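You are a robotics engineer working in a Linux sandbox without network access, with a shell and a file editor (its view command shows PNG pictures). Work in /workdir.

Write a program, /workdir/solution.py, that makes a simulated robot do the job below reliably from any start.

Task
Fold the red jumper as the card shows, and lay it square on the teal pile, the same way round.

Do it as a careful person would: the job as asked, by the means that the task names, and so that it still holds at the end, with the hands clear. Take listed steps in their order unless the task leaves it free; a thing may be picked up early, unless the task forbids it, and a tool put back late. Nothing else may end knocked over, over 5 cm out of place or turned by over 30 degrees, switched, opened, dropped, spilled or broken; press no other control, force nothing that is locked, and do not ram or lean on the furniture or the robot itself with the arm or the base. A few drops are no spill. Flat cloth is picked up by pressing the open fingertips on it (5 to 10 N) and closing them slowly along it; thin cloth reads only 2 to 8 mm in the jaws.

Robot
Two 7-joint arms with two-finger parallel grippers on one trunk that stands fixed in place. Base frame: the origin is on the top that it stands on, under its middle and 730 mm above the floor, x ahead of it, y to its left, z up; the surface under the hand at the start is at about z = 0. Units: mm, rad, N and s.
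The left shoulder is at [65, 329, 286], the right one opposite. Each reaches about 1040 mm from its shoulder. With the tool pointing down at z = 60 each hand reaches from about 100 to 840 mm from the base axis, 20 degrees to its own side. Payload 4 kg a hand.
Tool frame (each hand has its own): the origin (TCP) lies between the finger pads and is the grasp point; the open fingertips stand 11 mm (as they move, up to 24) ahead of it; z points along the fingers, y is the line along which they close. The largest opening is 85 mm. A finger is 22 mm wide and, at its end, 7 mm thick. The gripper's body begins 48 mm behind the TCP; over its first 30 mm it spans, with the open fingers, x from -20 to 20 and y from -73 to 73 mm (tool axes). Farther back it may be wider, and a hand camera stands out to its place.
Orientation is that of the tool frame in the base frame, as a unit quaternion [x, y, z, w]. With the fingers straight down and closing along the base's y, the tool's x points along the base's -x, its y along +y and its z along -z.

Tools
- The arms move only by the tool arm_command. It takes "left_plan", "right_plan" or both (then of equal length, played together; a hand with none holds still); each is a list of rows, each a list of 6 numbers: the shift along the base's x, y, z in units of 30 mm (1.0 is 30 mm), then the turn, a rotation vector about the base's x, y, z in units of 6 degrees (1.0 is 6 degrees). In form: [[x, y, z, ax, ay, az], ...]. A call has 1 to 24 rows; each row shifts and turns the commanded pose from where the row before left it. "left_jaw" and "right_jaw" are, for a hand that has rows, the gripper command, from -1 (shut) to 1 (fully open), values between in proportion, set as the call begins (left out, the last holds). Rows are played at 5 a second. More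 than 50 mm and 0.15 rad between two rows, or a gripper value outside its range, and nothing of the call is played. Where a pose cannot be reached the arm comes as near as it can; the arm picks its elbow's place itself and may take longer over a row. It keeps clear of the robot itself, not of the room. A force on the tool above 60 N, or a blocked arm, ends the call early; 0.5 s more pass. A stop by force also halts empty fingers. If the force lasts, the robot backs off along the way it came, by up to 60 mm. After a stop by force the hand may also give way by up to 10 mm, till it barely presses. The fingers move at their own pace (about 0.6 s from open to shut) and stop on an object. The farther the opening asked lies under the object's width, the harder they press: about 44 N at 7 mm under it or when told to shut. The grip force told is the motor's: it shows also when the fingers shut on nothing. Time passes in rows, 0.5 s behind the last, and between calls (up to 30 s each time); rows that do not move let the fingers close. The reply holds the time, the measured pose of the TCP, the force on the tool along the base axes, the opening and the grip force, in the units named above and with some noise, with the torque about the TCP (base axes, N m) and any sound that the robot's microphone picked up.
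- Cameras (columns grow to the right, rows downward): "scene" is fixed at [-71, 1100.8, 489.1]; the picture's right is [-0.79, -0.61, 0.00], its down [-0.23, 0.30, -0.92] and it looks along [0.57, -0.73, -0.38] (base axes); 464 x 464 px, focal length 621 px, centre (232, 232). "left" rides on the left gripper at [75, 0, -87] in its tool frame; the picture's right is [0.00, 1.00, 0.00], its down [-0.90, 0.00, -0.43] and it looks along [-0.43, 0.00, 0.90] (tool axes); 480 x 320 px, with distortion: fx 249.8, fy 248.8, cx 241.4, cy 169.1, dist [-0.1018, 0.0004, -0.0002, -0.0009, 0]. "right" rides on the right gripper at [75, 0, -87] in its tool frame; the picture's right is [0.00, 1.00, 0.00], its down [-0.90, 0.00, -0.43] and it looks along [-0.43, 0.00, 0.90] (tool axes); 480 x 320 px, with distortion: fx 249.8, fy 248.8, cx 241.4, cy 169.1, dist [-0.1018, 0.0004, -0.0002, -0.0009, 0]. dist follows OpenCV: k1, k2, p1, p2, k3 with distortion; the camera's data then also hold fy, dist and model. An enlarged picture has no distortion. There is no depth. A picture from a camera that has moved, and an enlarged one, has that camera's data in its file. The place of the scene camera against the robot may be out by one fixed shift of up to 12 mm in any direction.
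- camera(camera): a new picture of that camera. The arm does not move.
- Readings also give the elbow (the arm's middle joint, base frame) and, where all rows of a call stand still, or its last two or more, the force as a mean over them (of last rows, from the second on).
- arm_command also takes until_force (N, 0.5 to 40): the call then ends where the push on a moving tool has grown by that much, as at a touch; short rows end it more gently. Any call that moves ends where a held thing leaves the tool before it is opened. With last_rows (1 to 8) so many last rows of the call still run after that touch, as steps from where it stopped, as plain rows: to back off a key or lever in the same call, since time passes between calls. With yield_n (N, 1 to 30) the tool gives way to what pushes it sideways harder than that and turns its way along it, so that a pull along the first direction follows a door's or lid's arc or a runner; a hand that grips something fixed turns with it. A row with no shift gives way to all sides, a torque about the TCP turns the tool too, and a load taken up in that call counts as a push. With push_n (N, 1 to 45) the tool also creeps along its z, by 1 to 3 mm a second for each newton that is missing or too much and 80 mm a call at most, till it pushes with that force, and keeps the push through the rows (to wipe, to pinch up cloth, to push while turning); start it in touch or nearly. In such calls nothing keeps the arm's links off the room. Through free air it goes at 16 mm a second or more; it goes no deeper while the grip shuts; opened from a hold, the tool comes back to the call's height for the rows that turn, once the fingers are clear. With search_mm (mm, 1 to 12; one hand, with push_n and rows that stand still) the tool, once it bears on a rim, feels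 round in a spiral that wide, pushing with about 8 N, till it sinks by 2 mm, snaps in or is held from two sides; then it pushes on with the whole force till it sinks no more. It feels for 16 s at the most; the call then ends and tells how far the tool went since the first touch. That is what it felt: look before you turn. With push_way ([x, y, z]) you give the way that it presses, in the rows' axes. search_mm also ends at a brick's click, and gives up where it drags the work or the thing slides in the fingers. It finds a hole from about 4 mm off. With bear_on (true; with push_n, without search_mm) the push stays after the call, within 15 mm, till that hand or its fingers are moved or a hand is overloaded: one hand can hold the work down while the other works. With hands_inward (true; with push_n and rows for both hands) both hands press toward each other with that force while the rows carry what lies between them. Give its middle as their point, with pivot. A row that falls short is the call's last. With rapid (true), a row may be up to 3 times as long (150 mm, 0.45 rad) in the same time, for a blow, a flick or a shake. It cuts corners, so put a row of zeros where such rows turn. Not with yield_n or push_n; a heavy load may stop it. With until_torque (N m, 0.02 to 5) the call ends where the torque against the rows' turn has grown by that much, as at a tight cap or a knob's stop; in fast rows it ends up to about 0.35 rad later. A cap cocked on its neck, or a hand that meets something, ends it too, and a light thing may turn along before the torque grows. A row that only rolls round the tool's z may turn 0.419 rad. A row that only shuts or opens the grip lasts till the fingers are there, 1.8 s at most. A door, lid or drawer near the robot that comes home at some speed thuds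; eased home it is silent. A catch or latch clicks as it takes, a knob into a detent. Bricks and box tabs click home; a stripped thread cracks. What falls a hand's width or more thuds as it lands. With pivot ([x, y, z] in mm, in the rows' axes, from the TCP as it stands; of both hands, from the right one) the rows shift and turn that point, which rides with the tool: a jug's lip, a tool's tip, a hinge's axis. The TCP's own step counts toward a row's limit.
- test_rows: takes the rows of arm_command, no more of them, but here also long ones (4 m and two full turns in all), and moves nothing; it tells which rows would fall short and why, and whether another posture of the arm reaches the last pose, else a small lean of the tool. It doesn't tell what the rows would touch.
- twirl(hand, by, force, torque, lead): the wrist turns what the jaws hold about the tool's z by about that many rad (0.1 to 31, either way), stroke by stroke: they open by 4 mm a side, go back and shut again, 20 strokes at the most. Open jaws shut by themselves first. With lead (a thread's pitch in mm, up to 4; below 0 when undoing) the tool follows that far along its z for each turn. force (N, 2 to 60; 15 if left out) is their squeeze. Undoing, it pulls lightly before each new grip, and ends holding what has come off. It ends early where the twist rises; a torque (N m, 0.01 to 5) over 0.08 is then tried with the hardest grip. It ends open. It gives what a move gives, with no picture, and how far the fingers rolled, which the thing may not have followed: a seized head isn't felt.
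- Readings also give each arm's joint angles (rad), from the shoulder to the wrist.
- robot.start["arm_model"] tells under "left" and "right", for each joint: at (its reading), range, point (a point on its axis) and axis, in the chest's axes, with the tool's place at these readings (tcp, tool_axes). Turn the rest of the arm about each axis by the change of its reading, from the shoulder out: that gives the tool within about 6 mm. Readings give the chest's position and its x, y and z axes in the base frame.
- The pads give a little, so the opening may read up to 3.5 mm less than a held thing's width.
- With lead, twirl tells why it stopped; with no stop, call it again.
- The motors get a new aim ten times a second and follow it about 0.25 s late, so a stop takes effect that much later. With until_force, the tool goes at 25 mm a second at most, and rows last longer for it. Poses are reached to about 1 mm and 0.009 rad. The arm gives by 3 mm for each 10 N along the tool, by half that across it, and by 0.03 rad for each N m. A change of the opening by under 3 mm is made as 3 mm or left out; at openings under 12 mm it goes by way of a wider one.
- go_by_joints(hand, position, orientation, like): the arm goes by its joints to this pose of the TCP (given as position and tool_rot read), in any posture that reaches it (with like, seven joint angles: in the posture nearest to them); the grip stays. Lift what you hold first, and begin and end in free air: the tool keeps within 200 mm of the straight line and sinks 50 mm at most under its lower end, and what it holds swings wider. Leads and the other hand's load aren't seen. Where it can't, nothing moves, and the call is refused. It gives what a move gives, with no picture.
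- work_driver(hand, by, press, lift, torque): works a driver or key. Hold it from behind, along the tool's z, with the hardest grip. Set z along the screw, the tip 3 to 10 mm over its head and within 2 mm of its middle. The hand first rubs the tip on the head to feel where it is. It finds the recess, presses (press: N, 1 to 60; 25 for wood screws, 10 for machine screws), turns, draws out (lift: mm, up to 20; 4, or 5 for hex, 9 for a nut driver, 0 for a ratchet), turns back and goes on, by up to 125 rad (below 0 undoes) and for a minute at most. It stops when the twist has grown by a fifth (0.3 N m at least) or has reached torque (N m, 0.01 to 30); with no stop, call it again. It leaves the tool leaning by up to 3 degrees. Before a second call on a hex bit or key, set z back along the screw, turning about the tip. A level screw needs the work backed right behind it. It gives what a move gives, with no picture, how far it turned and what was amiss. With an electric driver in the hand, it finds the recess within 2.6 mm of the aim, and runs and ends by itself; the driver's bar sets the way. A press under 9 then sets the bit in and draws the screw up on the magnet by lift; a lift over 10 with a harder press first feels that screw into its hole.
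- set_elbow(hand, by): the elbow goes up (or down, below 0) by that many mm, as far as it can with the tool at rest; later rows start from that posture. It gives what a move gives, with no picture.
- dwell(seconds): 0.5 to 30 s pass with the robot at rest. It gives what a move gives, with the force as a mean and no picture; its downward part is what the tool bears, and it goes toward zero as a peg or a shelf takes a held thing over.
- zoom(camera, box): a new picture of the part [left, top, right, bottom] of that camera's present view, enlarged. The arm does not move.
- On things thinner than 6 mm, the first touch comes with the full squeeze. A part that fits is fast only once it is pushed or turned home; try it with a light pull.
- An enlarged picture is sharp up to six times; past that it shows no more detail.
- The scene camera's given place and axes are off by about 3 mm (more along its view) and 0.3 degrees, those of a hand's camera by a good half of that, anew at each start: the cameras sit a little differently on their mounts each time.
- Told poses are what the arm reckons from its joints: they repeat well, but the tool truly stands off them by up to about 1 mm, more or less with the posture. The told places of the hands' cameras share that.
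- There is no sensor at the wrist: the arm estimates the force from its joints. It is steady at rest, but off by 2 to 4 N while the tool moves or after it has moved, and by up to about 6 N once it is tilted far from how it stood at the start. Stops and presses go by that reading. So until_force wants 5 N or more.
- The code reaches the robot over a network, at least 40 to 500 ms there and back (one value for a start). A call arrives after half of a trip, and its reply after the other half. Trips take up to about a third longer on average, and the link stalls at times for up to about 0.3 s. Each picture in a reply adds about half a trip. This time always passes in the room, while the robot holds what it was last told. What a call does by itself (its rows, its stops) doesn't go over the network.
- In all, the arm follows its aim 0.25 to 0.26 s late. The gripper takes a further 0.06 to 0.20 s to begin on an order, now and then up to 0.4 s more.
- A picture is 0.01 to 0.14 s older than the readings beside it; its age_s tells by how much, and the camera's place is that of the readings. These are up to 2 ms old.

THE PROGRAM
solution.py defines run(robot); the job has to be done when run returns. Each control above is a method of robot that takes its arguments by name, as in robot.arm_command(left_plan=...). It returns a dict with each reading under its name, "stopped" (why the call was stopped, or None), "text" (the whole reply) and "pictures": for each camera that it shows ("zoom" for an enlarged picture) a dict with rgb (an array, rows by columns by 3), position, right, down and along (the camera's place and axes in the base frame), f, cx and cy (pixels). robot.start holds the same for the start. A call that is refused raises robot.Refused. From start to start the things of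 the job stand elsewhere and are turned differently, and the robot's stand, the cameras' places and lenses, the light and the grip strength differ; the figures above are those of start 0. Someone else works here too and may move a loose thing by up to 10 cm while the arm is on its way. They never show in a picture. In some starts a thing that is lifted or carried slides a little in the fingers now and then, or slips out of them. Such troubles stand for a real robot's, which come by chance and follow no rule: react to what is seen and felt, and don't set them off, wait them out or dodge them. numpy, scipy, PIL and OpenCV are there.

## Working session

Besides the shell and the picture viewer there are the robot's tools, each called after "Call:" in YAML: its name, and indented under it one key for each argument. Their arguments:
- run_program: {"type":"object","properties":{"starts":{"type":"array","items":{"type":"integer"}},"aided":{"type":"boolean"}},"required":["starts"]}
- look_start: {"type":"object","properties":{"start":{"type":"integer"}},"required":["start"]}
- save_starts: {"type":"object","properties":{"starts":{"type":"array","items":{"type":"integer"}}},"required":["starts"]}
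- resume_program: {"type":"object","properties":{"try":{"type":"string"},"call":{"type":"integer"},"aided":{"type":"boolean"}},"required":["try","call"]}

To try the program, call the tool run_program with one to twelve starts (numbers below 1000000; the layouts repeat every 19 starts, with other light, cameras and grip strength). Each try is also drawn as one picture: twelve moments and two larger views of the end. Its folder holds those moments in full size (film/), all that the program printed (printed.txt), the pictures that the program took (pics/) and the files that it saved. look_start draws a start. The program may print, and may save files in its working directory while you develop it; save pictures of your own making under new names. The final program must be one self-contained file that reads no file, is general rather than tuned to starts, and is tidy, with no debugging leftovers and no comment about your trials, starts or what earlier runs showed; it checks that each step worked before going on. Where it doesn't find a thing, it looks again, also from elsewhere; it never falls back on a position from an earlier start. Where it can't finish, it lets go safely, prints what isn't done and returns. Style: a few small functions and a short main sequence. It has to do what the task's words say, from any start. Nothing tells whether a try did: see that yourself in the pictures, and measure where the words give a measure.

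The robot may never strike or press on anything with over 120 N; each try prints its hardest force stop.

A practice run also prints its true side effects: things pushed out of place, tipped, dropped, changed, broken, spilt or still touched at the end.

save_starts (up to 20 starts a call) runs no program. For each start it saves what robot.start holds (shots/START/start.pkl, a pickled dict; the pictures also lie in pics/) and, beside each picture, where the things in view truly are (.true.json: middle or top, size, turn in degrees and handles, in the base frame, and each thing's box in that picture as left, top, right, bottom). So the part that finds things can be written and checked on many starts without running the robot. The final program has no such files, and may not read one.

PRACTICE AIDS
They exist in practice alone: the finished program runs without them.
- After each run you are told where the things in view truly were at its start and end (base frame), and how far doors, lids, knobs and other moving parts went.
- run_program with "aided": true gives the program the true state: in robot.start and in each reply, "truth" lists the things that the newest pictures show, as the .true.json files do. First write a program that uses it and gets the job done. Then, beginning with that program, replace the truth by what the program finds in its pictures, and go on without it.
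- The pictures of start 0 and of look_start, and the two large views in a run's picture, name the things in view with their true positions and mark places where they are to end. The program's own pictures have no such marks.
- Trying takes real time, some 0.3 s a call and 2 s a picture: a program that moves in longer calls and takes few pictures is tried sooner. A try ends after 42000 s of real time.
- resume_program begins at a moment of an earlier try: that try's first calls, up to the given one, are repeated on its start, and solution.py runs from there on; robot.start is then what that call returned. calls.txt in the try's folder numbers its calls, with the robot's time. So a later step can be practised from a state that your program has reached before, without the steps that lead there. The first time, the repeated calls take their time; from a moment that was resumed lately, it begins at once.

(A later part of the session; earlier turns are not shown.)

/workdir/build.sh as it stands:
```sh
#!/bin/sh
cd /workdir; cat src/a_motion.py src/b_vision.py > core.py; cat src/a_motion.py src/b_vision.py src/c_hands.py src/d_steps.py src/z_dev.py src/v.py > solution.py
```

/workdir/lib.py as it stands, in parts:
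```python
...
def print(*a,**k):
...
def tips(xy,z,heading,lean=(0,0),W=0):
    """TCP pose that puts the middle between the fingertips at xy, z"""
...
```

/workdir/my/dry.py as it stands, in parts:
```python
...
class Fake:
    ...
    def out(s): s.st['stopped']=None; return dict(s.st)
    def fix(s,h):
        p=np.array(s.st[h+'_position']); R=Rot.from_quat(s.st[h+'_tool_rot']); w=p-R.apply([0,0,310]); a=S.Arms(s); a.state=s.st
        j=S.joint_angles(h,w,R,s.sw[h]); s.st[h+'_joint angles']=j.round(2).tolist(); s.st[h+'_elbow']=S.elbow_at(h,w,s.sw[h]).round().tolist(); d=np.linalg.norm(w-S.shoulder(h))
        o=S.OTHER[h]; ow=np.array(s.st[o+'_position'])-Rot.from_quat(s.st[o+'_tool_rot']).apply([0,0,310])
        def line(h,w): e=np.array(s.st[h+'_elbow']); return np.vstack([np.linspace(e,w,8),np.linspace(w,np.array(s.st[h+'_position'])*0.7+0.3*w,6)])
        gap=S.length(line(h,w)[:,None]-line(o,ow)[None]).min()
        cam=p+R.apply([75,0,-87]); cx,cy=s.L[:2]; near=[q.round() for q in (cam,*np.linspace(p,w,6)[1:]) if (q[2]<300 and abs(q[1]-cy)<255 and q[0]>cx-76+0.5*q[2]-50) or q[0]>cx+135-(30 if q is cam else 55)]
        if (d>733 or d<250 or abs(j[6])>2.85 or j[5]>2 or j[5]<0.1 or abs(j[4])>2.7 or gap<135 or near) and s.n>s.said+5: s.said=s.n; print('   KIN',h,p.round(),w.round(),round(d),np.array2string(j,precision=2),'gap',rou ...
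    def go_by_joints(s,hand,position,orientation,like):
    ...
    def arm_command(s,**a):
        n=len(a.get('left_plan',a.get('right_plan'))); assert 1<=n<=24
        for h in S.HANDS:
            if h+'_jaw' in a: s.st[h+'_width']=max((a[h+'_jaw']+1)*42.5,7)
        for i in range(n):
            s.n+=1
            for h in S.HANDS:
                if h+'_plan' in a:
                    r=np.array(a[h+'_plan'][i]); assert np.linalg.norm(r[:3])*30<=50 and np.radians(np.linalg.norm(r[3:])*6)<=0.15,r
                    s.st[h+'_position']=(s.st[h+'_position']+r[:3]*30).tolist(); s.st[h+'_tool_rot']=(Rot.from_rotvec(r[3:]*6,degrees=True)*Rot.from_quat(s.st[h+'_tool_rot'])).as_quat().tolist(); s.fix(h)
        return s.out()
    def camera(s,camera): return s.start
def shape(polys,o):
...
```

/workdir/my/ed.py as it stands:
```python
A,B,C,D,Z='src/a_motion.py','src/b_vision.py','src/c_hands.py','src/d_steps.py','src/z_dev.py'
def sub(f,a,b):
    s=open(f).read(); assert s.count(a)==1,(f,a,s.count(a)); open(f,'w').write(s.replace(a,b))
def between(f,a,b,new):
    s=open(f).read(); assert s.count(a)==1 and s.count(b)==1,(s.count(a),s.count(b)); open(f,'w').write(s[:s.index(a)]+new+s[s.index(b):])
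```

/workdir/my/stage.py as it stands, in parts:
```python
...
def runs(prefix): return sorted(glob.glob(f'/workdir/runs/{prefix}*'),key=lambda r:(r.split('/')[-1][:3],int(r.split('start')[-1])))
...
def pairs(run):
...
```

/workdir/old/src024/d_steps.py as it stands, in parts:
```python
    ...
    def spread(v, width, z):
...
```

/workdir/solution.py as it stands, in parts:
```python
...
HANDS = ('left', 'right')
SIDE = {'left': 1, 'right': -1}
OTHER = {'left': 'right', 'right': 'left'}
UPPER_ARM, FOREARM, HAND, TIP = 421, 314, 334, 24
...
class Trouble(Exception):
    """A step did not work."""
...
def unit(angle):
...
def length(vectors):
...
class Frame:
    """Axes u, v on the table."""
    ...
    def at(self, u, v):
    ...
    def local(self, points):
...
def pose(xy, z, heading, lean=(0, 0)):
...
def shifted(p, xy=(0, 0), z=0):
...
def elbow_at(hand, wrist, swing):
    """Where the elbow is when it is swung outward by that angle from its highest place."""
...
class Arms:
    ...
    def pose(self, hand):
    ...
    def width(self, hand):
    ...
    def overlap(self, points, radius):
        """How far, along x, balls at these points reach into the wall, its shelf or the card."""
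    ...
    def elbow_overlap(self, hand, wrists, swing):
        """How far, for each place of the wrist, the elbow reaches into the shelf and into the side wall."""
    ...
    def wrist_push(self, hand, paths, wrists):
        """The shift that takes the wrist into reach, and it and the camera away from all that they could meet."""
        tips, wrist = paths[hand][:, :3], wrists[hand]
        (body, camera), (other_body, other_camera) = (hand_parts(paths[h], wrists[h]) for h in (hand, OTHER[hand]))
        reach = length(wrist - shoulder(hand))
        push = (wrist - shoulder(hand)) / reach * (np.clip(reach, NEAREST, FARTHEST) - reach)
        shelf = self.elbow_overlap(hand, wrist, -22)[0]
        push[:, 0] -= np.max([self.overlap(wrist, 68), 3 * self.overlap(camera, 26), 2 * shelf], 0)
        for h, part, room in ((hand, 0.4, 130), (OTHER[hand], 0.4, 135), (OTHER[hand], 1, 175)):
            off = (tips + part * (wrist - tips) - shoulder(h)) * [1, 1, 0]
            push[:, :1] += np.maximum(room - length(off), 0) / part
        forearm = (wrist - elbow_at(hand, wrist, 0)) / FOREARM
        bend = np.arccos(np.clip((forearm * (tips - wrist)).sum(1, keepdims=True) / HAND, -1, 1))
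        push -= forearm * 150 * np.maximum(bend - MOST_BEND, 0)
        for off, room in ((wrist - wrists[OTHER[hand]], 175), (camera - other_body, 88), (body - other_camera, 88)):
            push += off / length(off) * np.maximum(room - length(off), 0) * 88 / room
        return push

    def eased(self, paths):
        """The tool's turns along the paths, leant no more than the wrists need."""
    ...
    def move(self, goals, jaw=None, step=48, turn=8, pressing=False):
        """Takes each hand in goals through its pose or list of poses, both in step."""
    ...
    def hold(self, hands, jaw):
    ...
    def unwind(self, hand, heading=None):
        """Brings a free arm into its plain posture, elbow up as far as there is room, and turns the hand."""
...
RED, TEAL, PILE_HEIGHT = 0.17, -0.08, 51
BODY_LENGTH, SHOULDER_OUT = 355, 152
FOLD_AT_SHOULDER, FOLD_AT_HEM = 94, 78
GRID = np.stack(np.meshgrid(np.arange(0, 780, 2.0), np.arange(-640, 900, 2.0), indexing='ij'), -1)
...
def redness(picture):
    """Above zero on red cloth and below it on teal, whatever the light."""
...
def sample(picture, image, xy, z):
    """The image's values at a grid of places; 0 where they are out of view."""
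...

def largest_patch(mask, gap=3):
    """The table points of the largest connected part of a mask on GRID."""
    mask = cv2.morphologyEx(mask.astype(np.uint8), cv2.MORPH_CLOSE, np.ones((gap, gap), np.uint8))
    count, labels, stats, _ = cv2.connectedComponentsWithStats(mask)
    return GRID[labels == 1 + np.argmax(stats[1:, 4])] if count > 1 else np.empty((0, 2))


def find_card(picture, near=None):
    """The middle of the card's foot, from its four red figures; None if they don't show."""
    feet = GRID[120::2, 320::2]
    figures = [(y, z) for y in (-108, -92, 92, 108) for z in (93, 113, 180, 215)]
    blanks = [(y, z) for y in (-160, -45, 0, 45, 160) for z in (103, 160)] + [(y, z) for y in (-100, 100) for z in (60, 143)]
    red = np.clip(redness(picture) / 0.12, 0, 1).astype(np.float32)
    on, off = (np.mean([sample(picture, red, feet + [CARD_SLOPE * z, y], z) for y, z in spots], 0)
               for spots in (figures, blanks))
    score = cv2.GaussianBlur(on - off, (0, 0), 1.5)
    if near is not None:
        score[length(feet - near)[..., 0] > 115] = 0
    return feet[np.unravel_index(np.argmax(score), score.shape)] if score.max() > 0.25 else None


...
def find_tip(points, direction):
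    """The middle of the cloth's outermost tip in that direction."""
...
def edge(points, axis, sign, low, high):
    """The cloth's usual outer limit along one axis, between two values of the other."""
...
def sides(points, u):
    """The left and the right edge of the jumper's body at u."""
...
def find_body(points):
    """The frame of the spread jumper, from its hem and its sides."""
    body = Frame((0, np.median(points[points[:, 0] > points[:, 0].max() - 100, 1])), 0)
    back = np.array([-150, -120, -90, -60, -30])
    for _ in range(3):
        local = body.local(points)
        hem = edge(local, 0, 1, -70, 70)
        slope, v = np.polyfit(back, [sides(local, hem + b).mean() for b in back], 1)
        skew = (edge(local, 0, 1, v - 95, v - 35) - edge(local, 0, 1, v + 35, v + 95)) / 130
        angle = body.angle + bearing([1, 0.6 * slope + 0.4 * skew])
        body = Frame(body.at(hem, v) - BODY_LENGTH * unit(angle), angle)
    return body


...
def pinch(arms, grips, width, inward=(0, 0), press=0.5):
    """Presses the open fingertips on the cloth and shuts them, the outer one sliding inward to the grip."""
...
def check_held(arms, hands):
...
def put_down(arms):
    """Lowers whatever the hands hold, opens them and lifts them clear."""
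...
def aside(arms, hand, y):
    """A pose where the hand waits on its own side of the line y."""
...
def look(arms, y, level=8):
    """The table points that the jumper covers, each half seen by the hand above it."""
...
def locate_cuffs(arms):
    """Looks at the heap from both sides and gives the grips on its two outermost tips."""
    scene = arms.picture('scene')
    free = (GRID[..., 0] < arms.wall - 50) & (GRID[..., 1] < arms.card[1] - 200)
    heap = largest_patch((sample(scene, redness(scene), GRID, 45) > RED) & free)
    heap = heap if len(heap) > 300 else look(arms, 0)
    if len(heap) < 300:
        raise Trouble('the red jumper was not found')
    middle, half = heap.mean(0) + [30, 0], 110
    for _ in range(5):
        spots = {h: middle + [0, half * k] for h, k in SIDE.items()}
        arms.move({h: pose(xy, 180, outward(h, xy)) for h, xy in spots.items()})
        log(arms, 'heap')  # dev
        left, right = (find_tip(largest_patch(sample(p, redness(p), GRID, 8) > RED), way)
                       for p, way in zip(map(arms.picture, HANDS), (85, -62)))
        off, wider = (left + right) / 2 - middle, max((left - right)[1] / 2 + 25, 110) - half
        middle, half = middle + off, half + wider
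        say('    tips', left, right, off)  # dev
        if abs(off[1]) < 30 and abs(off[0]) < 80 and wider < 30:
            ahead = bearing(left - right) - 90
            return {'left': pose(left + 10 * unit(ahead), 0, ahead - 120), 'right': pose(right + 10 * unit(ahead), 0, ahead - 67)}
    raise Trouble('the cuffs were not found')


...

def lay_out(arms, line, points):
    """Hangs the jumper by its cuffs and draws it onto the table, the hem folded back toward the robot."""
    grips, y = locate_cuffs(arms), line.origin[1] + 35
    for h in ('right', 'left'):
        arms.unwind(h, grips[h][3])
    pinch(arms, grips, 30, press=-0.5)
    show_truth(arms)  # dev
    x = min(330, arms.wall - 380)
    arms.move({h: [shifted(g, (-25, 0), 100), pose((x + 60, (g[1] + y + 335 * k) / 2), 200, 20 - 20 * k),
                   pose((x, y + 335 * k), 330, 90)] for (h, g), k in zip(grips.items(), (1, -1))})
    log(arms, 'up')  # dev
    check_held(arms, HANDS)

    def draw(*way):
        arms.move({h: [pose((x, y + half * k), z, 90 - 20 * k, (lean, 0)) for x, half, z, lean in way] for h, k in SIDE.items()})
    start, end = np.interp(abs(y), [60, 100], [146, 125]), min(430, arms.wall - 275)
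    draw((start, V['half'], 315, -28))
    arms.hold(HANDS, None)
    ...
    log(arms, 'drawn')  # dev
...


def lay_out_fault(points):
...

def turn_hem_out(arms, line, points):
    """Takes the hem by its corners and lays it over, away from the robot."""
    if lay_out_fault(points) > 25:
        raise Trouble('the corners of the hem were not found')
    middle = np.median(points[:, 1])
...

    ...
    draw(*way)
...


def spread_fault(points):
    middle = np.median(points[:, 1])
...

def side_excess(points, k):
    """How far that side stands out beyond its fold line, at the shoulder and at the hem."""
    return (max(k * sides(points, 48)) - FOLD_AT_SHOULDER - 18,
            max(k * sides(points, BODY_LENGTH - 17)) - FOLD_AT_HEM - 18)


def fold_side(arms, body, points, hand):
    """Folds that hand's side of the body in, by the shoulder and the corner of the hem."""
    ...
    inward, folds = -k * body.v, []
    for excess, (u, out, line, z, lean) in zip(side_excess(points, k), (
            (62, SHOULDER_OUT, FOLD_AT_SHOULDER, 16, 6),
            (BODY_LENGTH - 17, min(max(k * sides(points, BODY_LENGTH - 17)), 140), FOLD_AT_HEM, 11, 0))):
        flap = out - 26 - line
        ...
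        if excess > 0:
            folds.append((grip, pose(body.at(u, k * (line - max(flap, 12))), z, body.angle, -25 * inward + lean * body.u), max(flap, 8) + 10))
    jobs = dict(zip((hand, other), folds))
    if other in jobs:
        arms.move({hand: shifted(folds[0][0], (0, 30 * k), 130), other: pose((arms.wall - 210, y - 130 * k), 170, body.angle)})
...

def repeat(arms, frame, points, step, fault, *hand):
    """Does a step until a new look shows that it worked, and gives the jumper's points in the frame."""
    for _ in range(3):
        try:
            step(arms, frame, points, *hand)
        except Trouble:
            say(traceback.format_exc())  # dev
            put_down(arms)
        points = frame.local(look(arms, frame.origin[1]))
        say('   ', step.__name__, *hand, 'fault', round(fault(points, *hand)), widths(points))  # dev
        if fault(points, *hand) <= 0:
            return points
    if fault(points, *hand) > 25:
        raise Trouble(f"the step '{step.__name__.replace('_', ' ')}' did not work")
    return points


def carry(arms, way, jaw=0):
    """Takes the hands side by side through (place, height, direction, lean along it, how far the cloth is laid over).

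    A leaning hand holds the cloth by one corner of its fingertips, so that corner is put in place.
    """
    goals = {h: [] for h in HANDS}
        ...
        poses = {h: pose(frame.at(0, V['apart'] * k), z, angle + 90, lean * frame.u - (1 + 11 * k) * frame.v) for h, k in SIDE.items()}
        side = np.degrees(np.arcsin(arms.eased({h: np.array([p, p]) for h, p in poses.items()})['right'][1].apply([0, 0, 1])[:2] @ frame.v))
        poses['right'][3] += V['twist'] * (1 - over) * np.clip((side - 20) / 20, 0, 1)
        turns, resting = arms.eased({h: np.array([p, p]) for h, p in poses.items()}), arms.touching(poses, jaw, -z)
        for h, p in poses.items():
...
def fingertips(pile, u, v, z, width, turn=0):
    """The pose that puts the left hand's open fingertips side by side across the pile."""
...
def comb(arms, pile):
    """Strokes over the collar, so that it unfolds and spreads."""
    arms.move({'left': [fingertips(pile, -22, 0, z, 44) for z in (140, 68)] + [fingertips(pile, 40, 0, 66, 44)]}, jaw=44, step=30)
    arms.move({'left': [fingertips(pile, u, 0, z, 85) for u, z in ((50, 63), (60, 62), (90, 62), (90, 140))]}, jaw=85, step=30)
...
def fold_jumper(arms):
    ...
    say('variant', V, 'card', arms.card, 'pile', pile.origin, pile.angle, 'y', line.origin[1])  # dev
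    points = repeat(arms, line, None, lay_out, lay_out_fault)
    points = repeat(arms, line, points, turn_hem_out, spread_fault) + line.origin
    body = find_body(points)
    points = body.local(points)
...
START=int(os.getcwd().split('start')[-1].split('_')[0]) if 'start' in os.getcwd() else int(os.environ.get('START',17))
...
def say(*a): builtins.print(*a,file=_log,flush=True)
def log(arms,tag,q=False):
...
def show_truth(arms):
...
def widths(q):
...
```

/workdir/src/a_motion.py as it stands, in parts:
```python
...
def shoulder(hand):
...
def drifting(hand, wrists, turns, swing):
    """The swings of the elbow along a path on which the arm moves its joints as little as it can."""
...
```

```bash
cd /workdir && cat > /tmp/e.py <<'EOF'
import sys; sys.path.insert(0,'my')
from ed import *
# --- motion: forearm clear of the shelf
sub(A,'''        shelf = self.elbow_overlap(hand, wrist, -22)[0]
        push[:, 0] -= np.max([self.overlap(wrist, 68), 3 * self.overlap(camera, 26), 2 * shelf], 0)
''','''        forearm = (wrist - elbow_at(hand, wrist, 0)) / FOREARM
        push[:, 0] -= np.max([self.overlap(wrist, 68), self.overlap(wrist - 80 * forearm, 52), 3 * self.overlap(camera, 26),
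                              2 * self.elbow_overlap(hand, wrist, -22)[0]], 0)
''')
sub(A,'''        forearm = (wrist - elbow_at(hand, wrist, 0)) / FOREARM
        bend''','''        bend''')
# --- vision
between(B,"def largest_patch(","def find_card(",'''def largest_patch(mask, gap=3, link=1):
    """The table points of the largest part of a mask on GRID, its gaps filled and near pieces counted in."""
    mask = cv2.morphologyEx(mask.astype(np.uint8), cv2.MORPH_CLOSE, np.ones((gap, gap), np.uint8))
    mask = cv2.medianBlur(mask, 3)
    count, labels, stats, _ = cv2.connectedComponentsWithStats(cv2.dilate(mask, np.ones((link, link), np.uint8)))
    return GRID[labels * mask == 1 + np.argmax(stats[1:, 4])] if count > 1 else np.empty((0, 2))


''')
sub(B,"FOLD_AT_SHOULDER, FOLD_AT_HEM = 94, 78","FOLD_AT_SHOULDER, FOLD_AT_HEM = 94, 76")
# --- steps
sub(D,"find_tip(largest_patch(sample(p, redness(p), GRID, 8) > RED), way)","find_tip(largest_patch(sample(p, redness(p), GRID, 8) > RED, link=25), way)")
sub(D,'''            return {'left': pose(left + 10 * unit(ahead), 0, ahead - 120), 'right': pose(right + 10 * unit(ahead), 0, ahead - 67)}
''','''            if length(left - right) > 300:
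                return {'left': pose(left, 0, 90), 'right': pose(right, 0, 90)}
            return {'left': pose(left + 10 * unit(ahead), 0, ahead - 120), 'right': pose(right + 10 * unit(ahead), 0, ahead - 67)}
''')
sub(D,'''    """Looks at the heap from both sides and gives the grips on its two outermost tips."""''',
'''    """Gives the grips on the two outermost tips; on a heap they are turned so that the sleeves untwist when lifted."""''')
between(D,"def lay_out(arms","def turn_hem_out(",'''def pull_between(arms):
    """The force with which the cloth draws the hands together."""
    forces = arms.robot.dwell(seconds=0.8)
    return (forces['right_wrist_force'][1] - forces['left_wrist_force'][1]) / 2


def check_cuffs(arms, y):
    """If a cuff has slipped, trails the jumper over the table by the other one, so that both show again."""
    holding = [h for h in HANDS if arms.width(h) > 0.7]
    if len(holding) == 1:
        hand, k, x = holding[0], SIDE[holding[0]], arms.wall - 370
        arms.move({OTHER[hand]: aside(arms, OTHER[hand], y - 60 * k)})
        arms.move({hand: [pose((x, y + v * k), z, 90) for v, z in ((100, 320), (-150, 300), (-150, 60), (330, 20))]})
    check_held(arms, HANDS)


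def lay_out(arms, line):
    """Hangs the jumper taut by its cuffs and draws it onto the table, the hem folded back toward the robot."""
    grips, y = locate_cuffs(arms), line.origin[1]
    for h in ('right', 'left'):
        arms.unwind(h, grips[h][3])
    pinch(arms, grips, 30, press=-0.5)
    show_truth(arms)  # dev
    cuff = {'left': y + 343, 'right': y - 273}
    start, end = np.interp(abs(y + 35), [60, 100], [146, 130]), min(430, arms.wall - 275)

    def draw(*way):
        arms.move({h: [pose((x, cuff[h] + out * k), z, 90 - turn * k, (lean, 0)) for x, out, z, turn, lean in way] for h, k in SIDE.items()})
        if V['drop'] and way[0][1] == 27: arms.hold([V['drop']], 40); arms.hold([V['drop']], 0); V['drop'] = 0  # dev
        check_cuffs(arms, y)
    arms.move({h: [shifted(g, (-25, 0), 100), pose((min(390, arms.wall - 320), (g[1] + cuff[h]) / 2), 200, (g[3] + 100) / 2)]
               for h, g in grips.items()})
    draw((start, 0, 325, 0, -48))
    log(arms, 'slack', True)  # dev
    slack = pull_between(arms)
    for _ in range(4):
        draw((start, 27, 325, 0, -48))
        pull = pull_between(arms) - slack
        log(arms, f'up {slack:.1f} {pull:.1f}')  # dev
        if pull > V['taut'] or cuff['right'] < y - 310:
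            break
        cuff['right'] -= 15
    draw((start, 0, 315, 20, -46))
    arms.hold(HANDS, None)
    draw((start + 3, 0, 180, 20, -30), (end - 17, 4, 35, 20, 0), (end, 4, 12, 20, 0))
    log(arms, 'drawn', True)  # dev
    arms.hold(HANDS, 50)


''')
sub(D,'''    if lay_out_fault(points) > 25:
''','''    if np.ptp(points[:, 1]) < 500 or not 140 < edge(points, 0, 1, -60, 60) - edge(points, 0, -1, -60, 60) < 270:
''')
between(D,"def spread_fault(","def side_excess(",'''def spread(arms, line, _):
    """Spreads the jumper face down, its neck toward the robot."""
    lay_out(arms, line)
    turn_hem_out(arms, line, line.local(look(arms, line.origin[1])))


def spread_fault(points):
    points = find_body(points).local(points)
    return max(points[:, 0].min() - 14, *(least - min(sides(points, u) * [1, -1]) for u, least in ((36, 70), (260, 122), (340, 105))))


''')
between(D,"def side_excess(","def fold_side(",'''def side_excess(points, k):
    """How far that side stands out beyond its fold line, at the shoulder, at the hem and between them."""
    return [max(k * sides(points, u)) - limit for u, limit in
            ((48, FOLD_AT_SHOULDER + 18), (BODY_LENGTH - 17, FOLD_AT_HEM + 18), (260, FOLD_AT_HEM + 16))]


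''')
sub(D,'''    jobs = dict(zip((hand, other), folds))
''','''    if not folds:
        return stroke_side(arms, body, hand)
    jobs = dict(zip((hand, other), folds))
''')
sub(D,'''    for excess, (u, out, line, z, lean) in zip(side_excess(points, k), (
            (62, SHOULDER_OUT, FOLD_AT_SHOULDER, 16, 6),
            (BODY_LENGTH - 17, min(max(k * sides(points, BODY_LENGTH - 17)), 140), FOLD_AT_HEM, 11, 0))):''','''    for excess, (u, out, line, z, lean, pull) in zip(side_excess(points, k), (
            (62, SHOULDER_OUT, FOLD_AT_SHOULDER, 16, 6, -V['stretch'] / 3),
            (BODY_LENGTH - 17, min(max(k * sides(points, BODY_LENGTH - 17)), 140), FOLD_AT_HEM, 11, 0, V['stretch']))):''')
sub(D,"pose(body.at(u, k * (line - max(flap, 12))), z,","pose(body.at(u + pull, k * (line - max(flap, 12))), z,")
sub(D,"def fold_side(",'''def stroke_side(arms, body, hand):
    """Strokes the middle of a folded side inward where it stands up."""
    k = SIDE[hand]
    arms.move({OTHER[hand]: aside(arms, OTHER[hand], body.origin[1])})
    arms.move({hand: [pose(body.at(255, k * v), z, body.angle + 90 * k) for v, z in ((135, 120), (135, 20), (80, 17), (35, 12), (35, 90))]},
              jaw=44, step=30)


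def fold_side(''')
between(D,"def repeat(","def carry(",'''def repeat(arms, frame, points, step, fault, *hand):
    """Does a step until a new look shows that it worked, and gives the jumper's points in the frame."""
    for _ in range(3):
        try:
            step(arms, frame, points, *hand)
        except Trouble:
            say(traceback.format_exc().splitlines()[-1])  # dev
            put_down(arms)
        points = frame.local(look(arms, frame.origin[1]))
        try:
            left_over = fault(points, *hand)
        except Trouble:
            left_over = np.inf
        say('   ', step.__name__, *hand, 'fault', np.round(left_over), widths(points) if len(points) else '')  # dev
        if left_over <= 0:
            return points
    if left_over > 25:
        raise Trouble(f"the step '{step.__name__.replace('_', ' ')}' did not work")
    return points


''')
sub(D,'''        side = np.degrees(np.arcsin(arms.eased({h: np.array([p, p]) for h, p in poses.items()})['right'][1].apply([0, 0, 1])[:2] @ frame.v))
        poses['right'][3] += V['twist'] * (1 - over) * np.clip((side - 20) / 20, 0, 1)
''','')
sub(D,"[fingertips(pile, -22, 0, z, 44) for z in (140, 68)]","[fingertips(pile, V['comb'], 0, z, 44) for z in (140, 67)]")
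sub(D,'''    points = repeat(arms, line, None, lay_out, lay_out_fault)
    points = repeat(arms, line, points, turn_hem_out, spread_fault) + line.origin
''','''    points = repeat(arms, line, None, spread, spread_fault) + line.origin
''')
sub(B,"    body = Frame((0, np.median(points[points[:, 0] > points[:, 0].max() - 100, 1])), 0)\n","""    if len(points) < 1000:
        raise Trouble('the red jumper is out of view')
    body = Frame((0, np.median(points[points[:, 0] > points[:, 0].max() - 100, 1])), 0)
""")
sub(D,"    if np.ptp(points[:, 1]) < 500 or not 140 < edge(points, 0, 1, -60, 60) - edge(points, 0, -1, -60, 60) < 270:","    if not 140 < edge(points, 0, 1, -60, 60) - edge(points, 0, -1, -60, 60) < 270 or np.ptp(points[:, 1]) < 500:")
EOF
python3 /tmp/e.py; cat > src/v.py <<'EOF'
V=dict(taut=2.6,drop=0,stretch=0,comb=20,hem_a=24,spread=3,pull=20,flip_z=6,cuff_v=38,sweep=32,land=24,bite=36,tilt=7,press=1.5,apart=66,corner=16,lag=11,down=-108,more=0,roll=-45,out_z=61,out_roll=-12,line=9,draw_u=25,draw_z=56.5,pat_u=-55,pat_z=59)
if START//19%2: V.update(stretch=6,comb=5)
if START==502: V['drop']='left'
if START==524: V['drop']='right'
EOF
./build.sh; cat > /tmp/sp.py <<'EOF'
import sys,glob,re; sys.path.insert(0,'/workdir'); sys.path.insert(0,'/workdir/my')
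import solution as S, numpy as np
from tops import *
from stage import runs,pairs
def pts(l,r):
    y=(l['position'][1]+r['position'][1])/2
    a,b=(S.sample(p,S.redness(p),S.GRID,8) for p in (l,r)); return S.largest_patch(np.where(S.GRID[...,1]>y,a,b)>S.RED)
for pre in ('024','025','028'):
  for run in runs(pre):
    ps=pairs(run)
    if len(ps)<7: continue
    try:
        p=pts(*ps[1]); b=S.find_body(p); q=b.local(p); o=[]
        for i,k in ((2,1),(3 if pre=='028' else 4,-1)): o.append(np.round(S.side_excess(b.local(pts(*ps[i])),k)))
        print(run[-12:],round(S.spread_fault(p)),[np.round(S.sides(q,u)).tolist() for u in (36,260,340)],*o)
    except S.Trouble as e: print(run,e)
EOF
START=17 python3 /tmp/sp.py
```

```text
024_start418 -17 [[107.0, -122.0], [141.0, -141.0], [128.0, -123.0]] [-30. -18.  -9.] [-28. -14.  -8.]
024_start419 -21 [[142.0, -130.0], [144.0, -143.0], [130.0, -127.0]] [-28. -16. -10.] [-29. -16.  -8.]
024_start420 -16 [[112.0, -131.0], [138.0, -140.0], [127.0, -122.0]] [-30. -19. -14.] [-27. -12.  -8.]
024_start423 -17 [[133.0, -129.0], [142.0, -139.0], [126.0, -126.0]] [-35. -20.  -9.] [-25. -21. -13.]
024_start424 -19 [[113.0, -133.0], [144.0, -144.0], [132.0, -132.0]] [-27.  -8.   1.] [-28.   3.  10.]
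024_start427 -24 [[147.0, -129.0], [146.0, -148.0], [133.0, -131.0]] [-30. -20. -14.] [-32.  -5.   2.]
024_start429 -17 [[128.0, -130.0], [141.0, -139.0], [128.0, -123.0]] [-21. -16.  -5.] [-25. -16. -14.]
024_start430 -19 [[129.0, -140.0], [145.0, -141.0], [130.0, -127.0]] [-25. -11.  -6.] [-26. -15.  -5.]
024_start432 -20 [[124.0, -129.0], [145.0, -143.0], [130.0, -126.0]] [-33. -14. -12.] [-31. -15.  -8.]
024_start434 -13 [[112.0, -122.0], [139.0, -135.0], [124.0, -121.0]] [-40. -20.  -9.] [-25.  13.  17.]
024_start435 -16 [[111.0, -122.0], [143.0, -142.0], [126.0, -124.0]] [-42. -30. -18.] [-28. -20.  -8.]
024_start436 -15 [[88.0, -126.0], [137.0, -140.0], [122.0, -124.0]] [-23. -20.   1.] [-26. -21.  -6.]
025_start437 -15 [[133.0, -127.0], [143.0, -142.0], [133.0, -125.0]] [-26. -21. -13.] [-22.  -2.   3.]
025_start438 -17 [[125.0, -111.0], [141.0, -139.0], [126.0, -122.0]] [-30.  -8.  -2.] [-34. -12.  -3.]
025_start439 -15 [[94.0, -123.0], [140.0, -140.0], [126.0, -123.0]] [-31.  -3.  12.] [-24.  15.  37.]
025_start440 -15 [[101.0, -126.0], [138.0, -137.0], [125.0, -121.0]] [-25. -16.  -3.] [-27.  -1.   7.]
025_start443 -18 [[127.0, -124.0], [145.0, -140.0], [131.0, -127.0]] [-23. -11.  -3.] [-27.  13.  33.]
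/workdir/runs/025_start445 the jumper does not lie as it should
025_start446 -15 [[102.0, -116.0], [141.0, -140.0], [125.0, -123.0]] [-18.   4.   9.] [-31. -21.  -2.]
025_start450 -20 [[128.0, -127.0], [145.0, -142.0], [131.0, -126.0]] [-29. -12.  -4.] [-24.  23.  32.]
025_start451 -17 [[106.0, -128.0], [141.0, -145.0], [128.0, -126.0]] [-23. -15.  -2.] [-22. -10.   4.]
025_start452 -13 [[144.0, -135.0], [140.0, -135.0], [129.0, -125.0]] [-26.  -6.   5.] [-29. -19. -12.]
025_start453 -18 [[134.0, -134.0], [142.0, -140.0], [127.0, -124.0]] [-27. -19.  -8.] [-30. -13.  -2.]
025_start454 -20 [[115.0, -126.0], [143.0, -142.0], [131.0, -125.0]] [-22. -12.  -5.] [-23. -13.  -7.]
028_start457 -16 [[124.0, -122.0], [141.0, -138.0], [128.0, -123.0]] [-25. -18.  -3.] [-28. -25. -14.]
028_start458 19 [[53.0, -51.0], [153.0, -145.0], [121.0, -132.0]] [-36. -25.  35.] [-49. -22.  11.]
028_start459 -19 [[125.0, -126.0], [145.0, -141.0], [127.0, -126.0]] [-20. -22.  -9.] [-24. -23. -13.]
028_start462 -18 [[105.0, -133.0], [140.0, -140.0], [126.0, -128.0]] [-19. -20. -11.] [-23.  -4.   5.]
028_start464 -11 [[117.0, -124.0], [138.0, -133.0], [123.0, -124.0]] [-34. -26. -12.] [-19. -18.  12.]
028_start469 -15 [[112.0, -113.0], [142.0, -139.0], [128.0, -123.0]] [-22. -18.  -9.] [-23. -22.  -9.]
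028_start476 -15 [[109.0, -125.0], [138.0, -137.0], [124.0, -124.0]] [-30. -27. -15.] [-25. -27. -12.]
028_start492 -15 [[133.0, -125.0], [141.0, -137.0], [129.0, -121.0]] [-32. -17.  -9.] [-22. -17.  -6.]
```

```bash
cd /workdir && cat > /tmp/e.py <<'EOF'
import sys; sys.path.insert(0,'my')
from ed import *
F='my/dry.py'
sub(F,"""                    s.st[h+'_position']=(s.st""","""                    p0,R0=np.array(s.st[h+'_position']),Rot.from_quat(s.st[h+'_tool_rot']); R1=Rot.from_rotvec(r[3:]*6,degrees=True)*R0
                    s.sw[h]=float(S.drifting(h,np.array([p0-R0.apply([0,0,310]),p0+r[:3]*30-R1.apply([0,0,310])]),Rot.concatenate([R0,R1]),s.sw[h])[-1,0])
                    s.st[h+'_position']=(s.st""")
sub(F,"        if (d>733 or d<250 or abs(j[6])>2.85 or j[5]>2 or j[5]<0.1 or abs(j[4])>2.7 or gap<135 or near)","""        e=np.array(s.st[h+'_elbow']); arm=np.vstack([np.linspace(S.shoulder(h),e,8),np.linspace(e,w,10)]); shelf=np.hypot(np.maximum(cx+135-250-arm[:,0],0),np.maximum(608-arm[:,2],0))
        if shelf[7]<72 or shelf.min()<52: near.append(f'shelf {shelf[7]:.0f} {shelf.min():.0f}')
        if e[1]<cy-1052: near.append(f'side {e}')
        if os.environ.get('TRACE') and int(os.environ['TRACE'])>s.n>20 and s.n%2==0 and h==os.environ.get('H','right'): print(s.n,h,p.round(),w.round(),e,round(s.sw[h]),np.array2string(j,precision=2),round(shelf.min()))
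        if (d>733 or d<250 or j[5]>2 or gap<125 or near)""")
sub(F,"    def camera(s,camera)","    def dwell(s,seconds): return s.out()\n    def camera(s,camera)")
sub(F,"(30 if q is cam else 55)","(22 if q is cam else 55)")
EOF
python3 /tmp/e.py; TRACE=80 Q=1 START=17 python3 my/dry.py 9 2>&1 | cut -c1-200 | head -60
```

```text
===== 9
variant {'taut': 2.6, 'drop': 0, 'stretch': 0, 'comb': 20, 'hem_a': 24, 'spread': 3, 'pull': 20, 'flip_z': 6, 'cuff_v': 38, 'sweep': 32, 'land': 24, 'bite': 36, 'tilt': 7, 'press': 1.5, 'apart': 66, '
    tips [460.9 350.7] [529.2 193.9] [ 15.5 -18.2]
22 right [538. 198.  57.] [539. 196. 367.] [330. -33. 413.] 0 [ 0.83  1.26 -0.    0.46 -0.    1.42 -1.59] 226
24 right [538. 198.  23.] [539. 196. 333.] [333. -31. 401.] 0 [ 0.83  1.29 -0.    0.49 -0.    1.35 -1.59] 247
26 right [538. 198.  25.] [539. 196. 335.] [333. -31. 401.] 0 [ 0.83  1.29 -0.    0.49 -0.    1.35 -1.59] 247
28 right [522. 198.  91.] [522. 196. 401.] [317. -37. 445.] 0 [ 0.85  1.18 -0.    0.53 -0.    1.43 -1.61] 197
30 right [504. 182. 132.] [504. 182. 442.] [302. -53. 491.] 1 [ 0.85  1.06 -0.02  0.67  0.02  1.41 -1.52] 159
32 right [485. 150. 147.] [485. 150. 457.] [289. -82. 537.] 3 [ 0.82  0.93 -0.06  0.9   0.05  1.31 -1.34] 144
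34 right [466. 118. 162.] [466. 118. 472.] [ 277. -112.  573.] 5 [ 0.79  0.82 -0.1   1.08  0.08  1.24 -1.16] 134
36 right [447.  87. 178.] [447.  87. 488.] [ 265. -142.  602.] 6 [ 0.74  0.72 -0.15  1.23  0.11  1.2  -0.98] 127
38 right [428.  55. 193.] [428.  55. 503.] [ 251. -173.  627.] 7 [ 0.69  0.63 -0.21  1.36  0.13  1.17 -0.8 ] 124
40 right [409.  23. 209.] [409.  23. 519.] [ 234. -204.  648.] 8 [ 0.63  0.54 -0.26  1.48  0.15  1.15 -0.61] 124
42 right [390.  -9. 224.] [390.  -9. 534.] [ 214. -233.  666.] 9 [ 0.56  0.45 -0.31  1.58  0.15  1.14 -0.41] 128
    elbow right 9 -> -12 [ 397. -120.  568.] drift [0.]
42 right [390.  -9. 224.] [390.  -9. 534.] [ 152. -167.  663.] -12 [ 1.06  0.46  0.43  1.58 -0.2   1.15 -0.09] 128
44 right [354. -41. 243.] [393. -41. 550.] [ 150. -196.  675.] -10 [ 0.98  0.39  0.38  1.61 -0.23  1.27  0.12] 117
46 right [317. -73. 262.] [396. -73. 561.] [ 147. -220.  683.] -8 [ 0.9   0.34  0.34  1.65 -0.25  1.4   0.33] 109
48 right [ 281. -105.  280.] [ 397. -105.  567.] [ 131. -221.  686.] -11 [ 0.99  0.31  0.53  1.69 -0.32  1.54  0.61] 106
50 right [ 244. -136.  298.] [ 397. -136.  568.] [ 128. -241.  692.] -9 [ 0.92  0.27  0.51  1.74 -0.32  1.65  0.82] 106
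52 right [ 207. -168.  315.] [ 393. -168.  563.] [ 123. -257.  696.] -8 [ 0.86  0.23  0.5   1.81 -0.31  1.75  1.03] 111
54 right [ 170. -200.  333.] [ 386. -200.  554.] [ 117. -272.  699.] -7 [ 0.8   0.19  0.5   1.88 -0.29  1.84  1.25] 121
56 right [ 151. -243.  341.] [ 381. -243.  548.] [ 106. -259.  698.] -11 [ 1.    0.2   0.87  1.94 -0.22  1.91  1.52] 128
58 right [ 151. -273.  341.] [ 381. -273.  548.] [ 106. -267.  700.] -11 [ 0.94  0.19  0.89  1.96 -0.15  1.91  1.59] 128
60 right [ 151. -279.  338.] [ 379. -279.  548.] [ 104. -272.  701.] -10 [ 0.92  0.17  0.88  1.97 -0.13  1.89  1.71] 131
62 right [ 150. -261.  332.] [ 373. -261.  547.] [ 100. -275.  701.] -9 [ 0.94  0.16  0.82  1.98 -0.18  1.86  1.87] 136
64 right [ 150. -261.  288.] [ 352. -261.  523.] [  95. -280.  703.] -8 [ 0.96  0.14  0.82  2.08 -0.18  1.67  1.86] 166
66 right [ 148. -261.  201.] [ 303. -261.  469.] [  94. -278.  702.] -7 [ 0.99  0.15  0.8   2.31 -0.2   1.26  1.86] 237
68 right [ 224. -262.  161.] [ 337. -262.  449.] [ 137. -239.  690.] -13 [ 0.87  0.29  0.77  2.26 -0.26  1.07  2.  ] 223
70 right [ 300. -263.  120.] [ 369. -263.  423.] [ 183. -212.  671.] -17 [ 0.76  0.42  0.72  2.21 -0.37  0.88  2.14] 212
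72 right [ 375. -264.   80.] [ 398. -264.  389.] [ 232. -199.  647.] -18 [ 0.65  0.54  0.62  2.16 -0.51  0.67  2.26] 200
74 right [ 430. -265.   36.] [ 430. -265.  346.] [ 285. -197.  616.] -18 [ 0.53  0.67  0.51  2.09 -0.63  0.54  2.36] 181
76 right [ 430. -265.   80.] [ 430. -265.  390.] [ 250. -199.  638.] -19 [ 0.61  0.58  0.6   2.06 -0.53  0.66  2.27] 181
78 right [ 428. -265.  127.] [ 428. -265.  437.] [ 213. -201.  656.] -20 [ 0.7   0.5   0.72  2.01 -0.45  0.8   2.07] 168
    elbow right -3 -> -12 [356. -70. 683.] drift [3.]
    hem [227.3 170. ] [227.3 -56. ] 410.7
    spread fault -16.0 280:93/-95 340:224/-226 ends 260 616
    frame [261.7  56.2] 0.11552110887107059 30:124/-124 55:180/-181 100:266/-271 160:336/-334 220:142/-143 280:136/-137 340:132/-132 ends -2 355
    fold_side left fault -4.0 30:88/-124 55:88/-181 100:252/-271 160:190/-336 220:88/-143 280:88/-137 340:88/-132 ends -2 354
    elbow right 18 -> 12 [ 324. -123.  383.] drift [0.]
    fold_side right fault -5.0 30:88/-87 55:88/-87 100:252/-259 160:190/-169 220:88/-87 280:88/-87 340:88/-88 ends -2 354
    elbow right -1 -> -12 [ 369. -165.  531.] drift [0.]
    lay_sleeve left fault -37.0 30:88/-87 55:88/-87 100:88/-259 160:88/-169 220:88/-87 280:88/-87 340:88/-88 ends -2 354
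    elbow right 0 -> -15 [ 373. -144.  482.] drift [4.]
    elbow right -7 -> -15 [ 390. -219.  466.] drift [5.]
    lay_sleeve right fault -38.0 30:88/-87 55:88/-87 100:88/-87 160:88/-87 220:88/-87 280:88/-87 340:88/-88 ends -2 354
    fold_hem fault -41.0 30:88/-89 55:88/-89 100:88/-89 160:88/-89 ends -2 182
    band -20 8
    band 7 0
rows 672
```

```bash
cd /workdir && Q=1 START=17 python3 my/dry.py 14 10 2 2>&1 | cut -c1-180 | grep -v "fault\|variant\|band\|tips\|frame" | head -90
```

```text
===== 14
    elbow right 8 -> -12 [ 378. -162.  576.] drift [-2.]
    elbow right 0 -> -12 [ 342. -102.  683.] drift [2.]
    hem [227.3 138. ] [227.3 -88. ] 410.7
    elbow right 39 -> 21 [ 456. -136.  504.] drift [-15.]
    elbow left 15 -> -12 [456. 184. 504.] drift [-11.]
    elbow right -4 -> -12 [ 336. -197.  531.] drift [2.]
    elbow right -7 -> -15 [ 336. -288.  550.] drift [6.]
    elbow right -5 -> -15 [ 336. -306.  554.] drift [4.]
    elbow right 0 -> -15 [336. -71. 712.] drift [6.]
    elbow right 2 -> -15 [ 389. -251.  466.] drift [3.]
    elbow left 8 -> -12 [628. 145. 446.] drift [10.]
rows 676
===== 10
    elbow right 7 -> -12 [ 325. -136.  583.] drift [-4.]
    elbow right -6 -> -18 [ 325. -206.  601.] drift [6.]
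    elbow right -3 -> -15 [ 325. -234.  603.] drift [0.]
    elbow right -8 -> -33 [ 340. -282.  412.] drift [23.]
    elbow right -3 -> -15 [289. -88. 683.] drift [4.]
    hem [187.3 152. ] [187.3 -74. ] 368.7
    elbow left -8 -> -21 [565. 155. 377.] drift [-9.]
    elbow right 24 -> -36 [565. -77. 377.] drift [13.]
    elbow right 9 -> -15 [515. 178. 430.] drift [2.]
    elbow left 5 -> -12 [284. 216. 333.] drift [0.]
    elbow right -22 -> -36 [515. -54. 311.] drift [24.]
   KIN left [279. 149.  65.] [271. 139. 374.] 298 [ 1.33  0.55  0.8   2.36 -0.78  0.51  0.1 ] gap 115 []
    elbow right -12 -> -18 [515. -86. 386.] drift [-2.]
    elbow left 8 -> -15 [ 515. -101.  430.] drift [2.]
    elbow left -23 -> -36 [515. 134. 311.] drift [26.]
    elbow left -12 -> -24 [515. 134. 311.] drift [0.]
    elbow right 3 -> -12 [283. -56. 712.] drift [-0.]
    elbow right 0 -> -12 [ 283. -182.  531.] drift [-0.]
    elbow right -4 -> -21 [ 283. -273.  550.] drift [10.]
    elbow left 16 -> -15 [566. -22. 357.] drift [4.]
    elbow right 0 -> -12 [ 320. -160.  482.] drift [1.]
    elbow left 2 -> -24 [575. 159. 446.] drift [5.]
    elbow right 1 -> -21 [575. -81. 446.] drift [3.]
rows 677
===== 2
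    hem [227.3 -24. ] [ 227.3 -248. ] 410.7
    elbow right 15 -> 27 [ 611. -251.  377.] drift [15.]
    elbow right 8 -> 39 [ 565. -229.  312.] drift [19.]
    elbow right 13 -> -15 [609. -74. 357.] drift [3.]
    elbow right 28 -> 45 [ 621. -256.  379.] drift [1.]
rows 672
```

```bash
cd /workdir && ./build.sh && cp -r src old/src029
```

```text
(no output)
```

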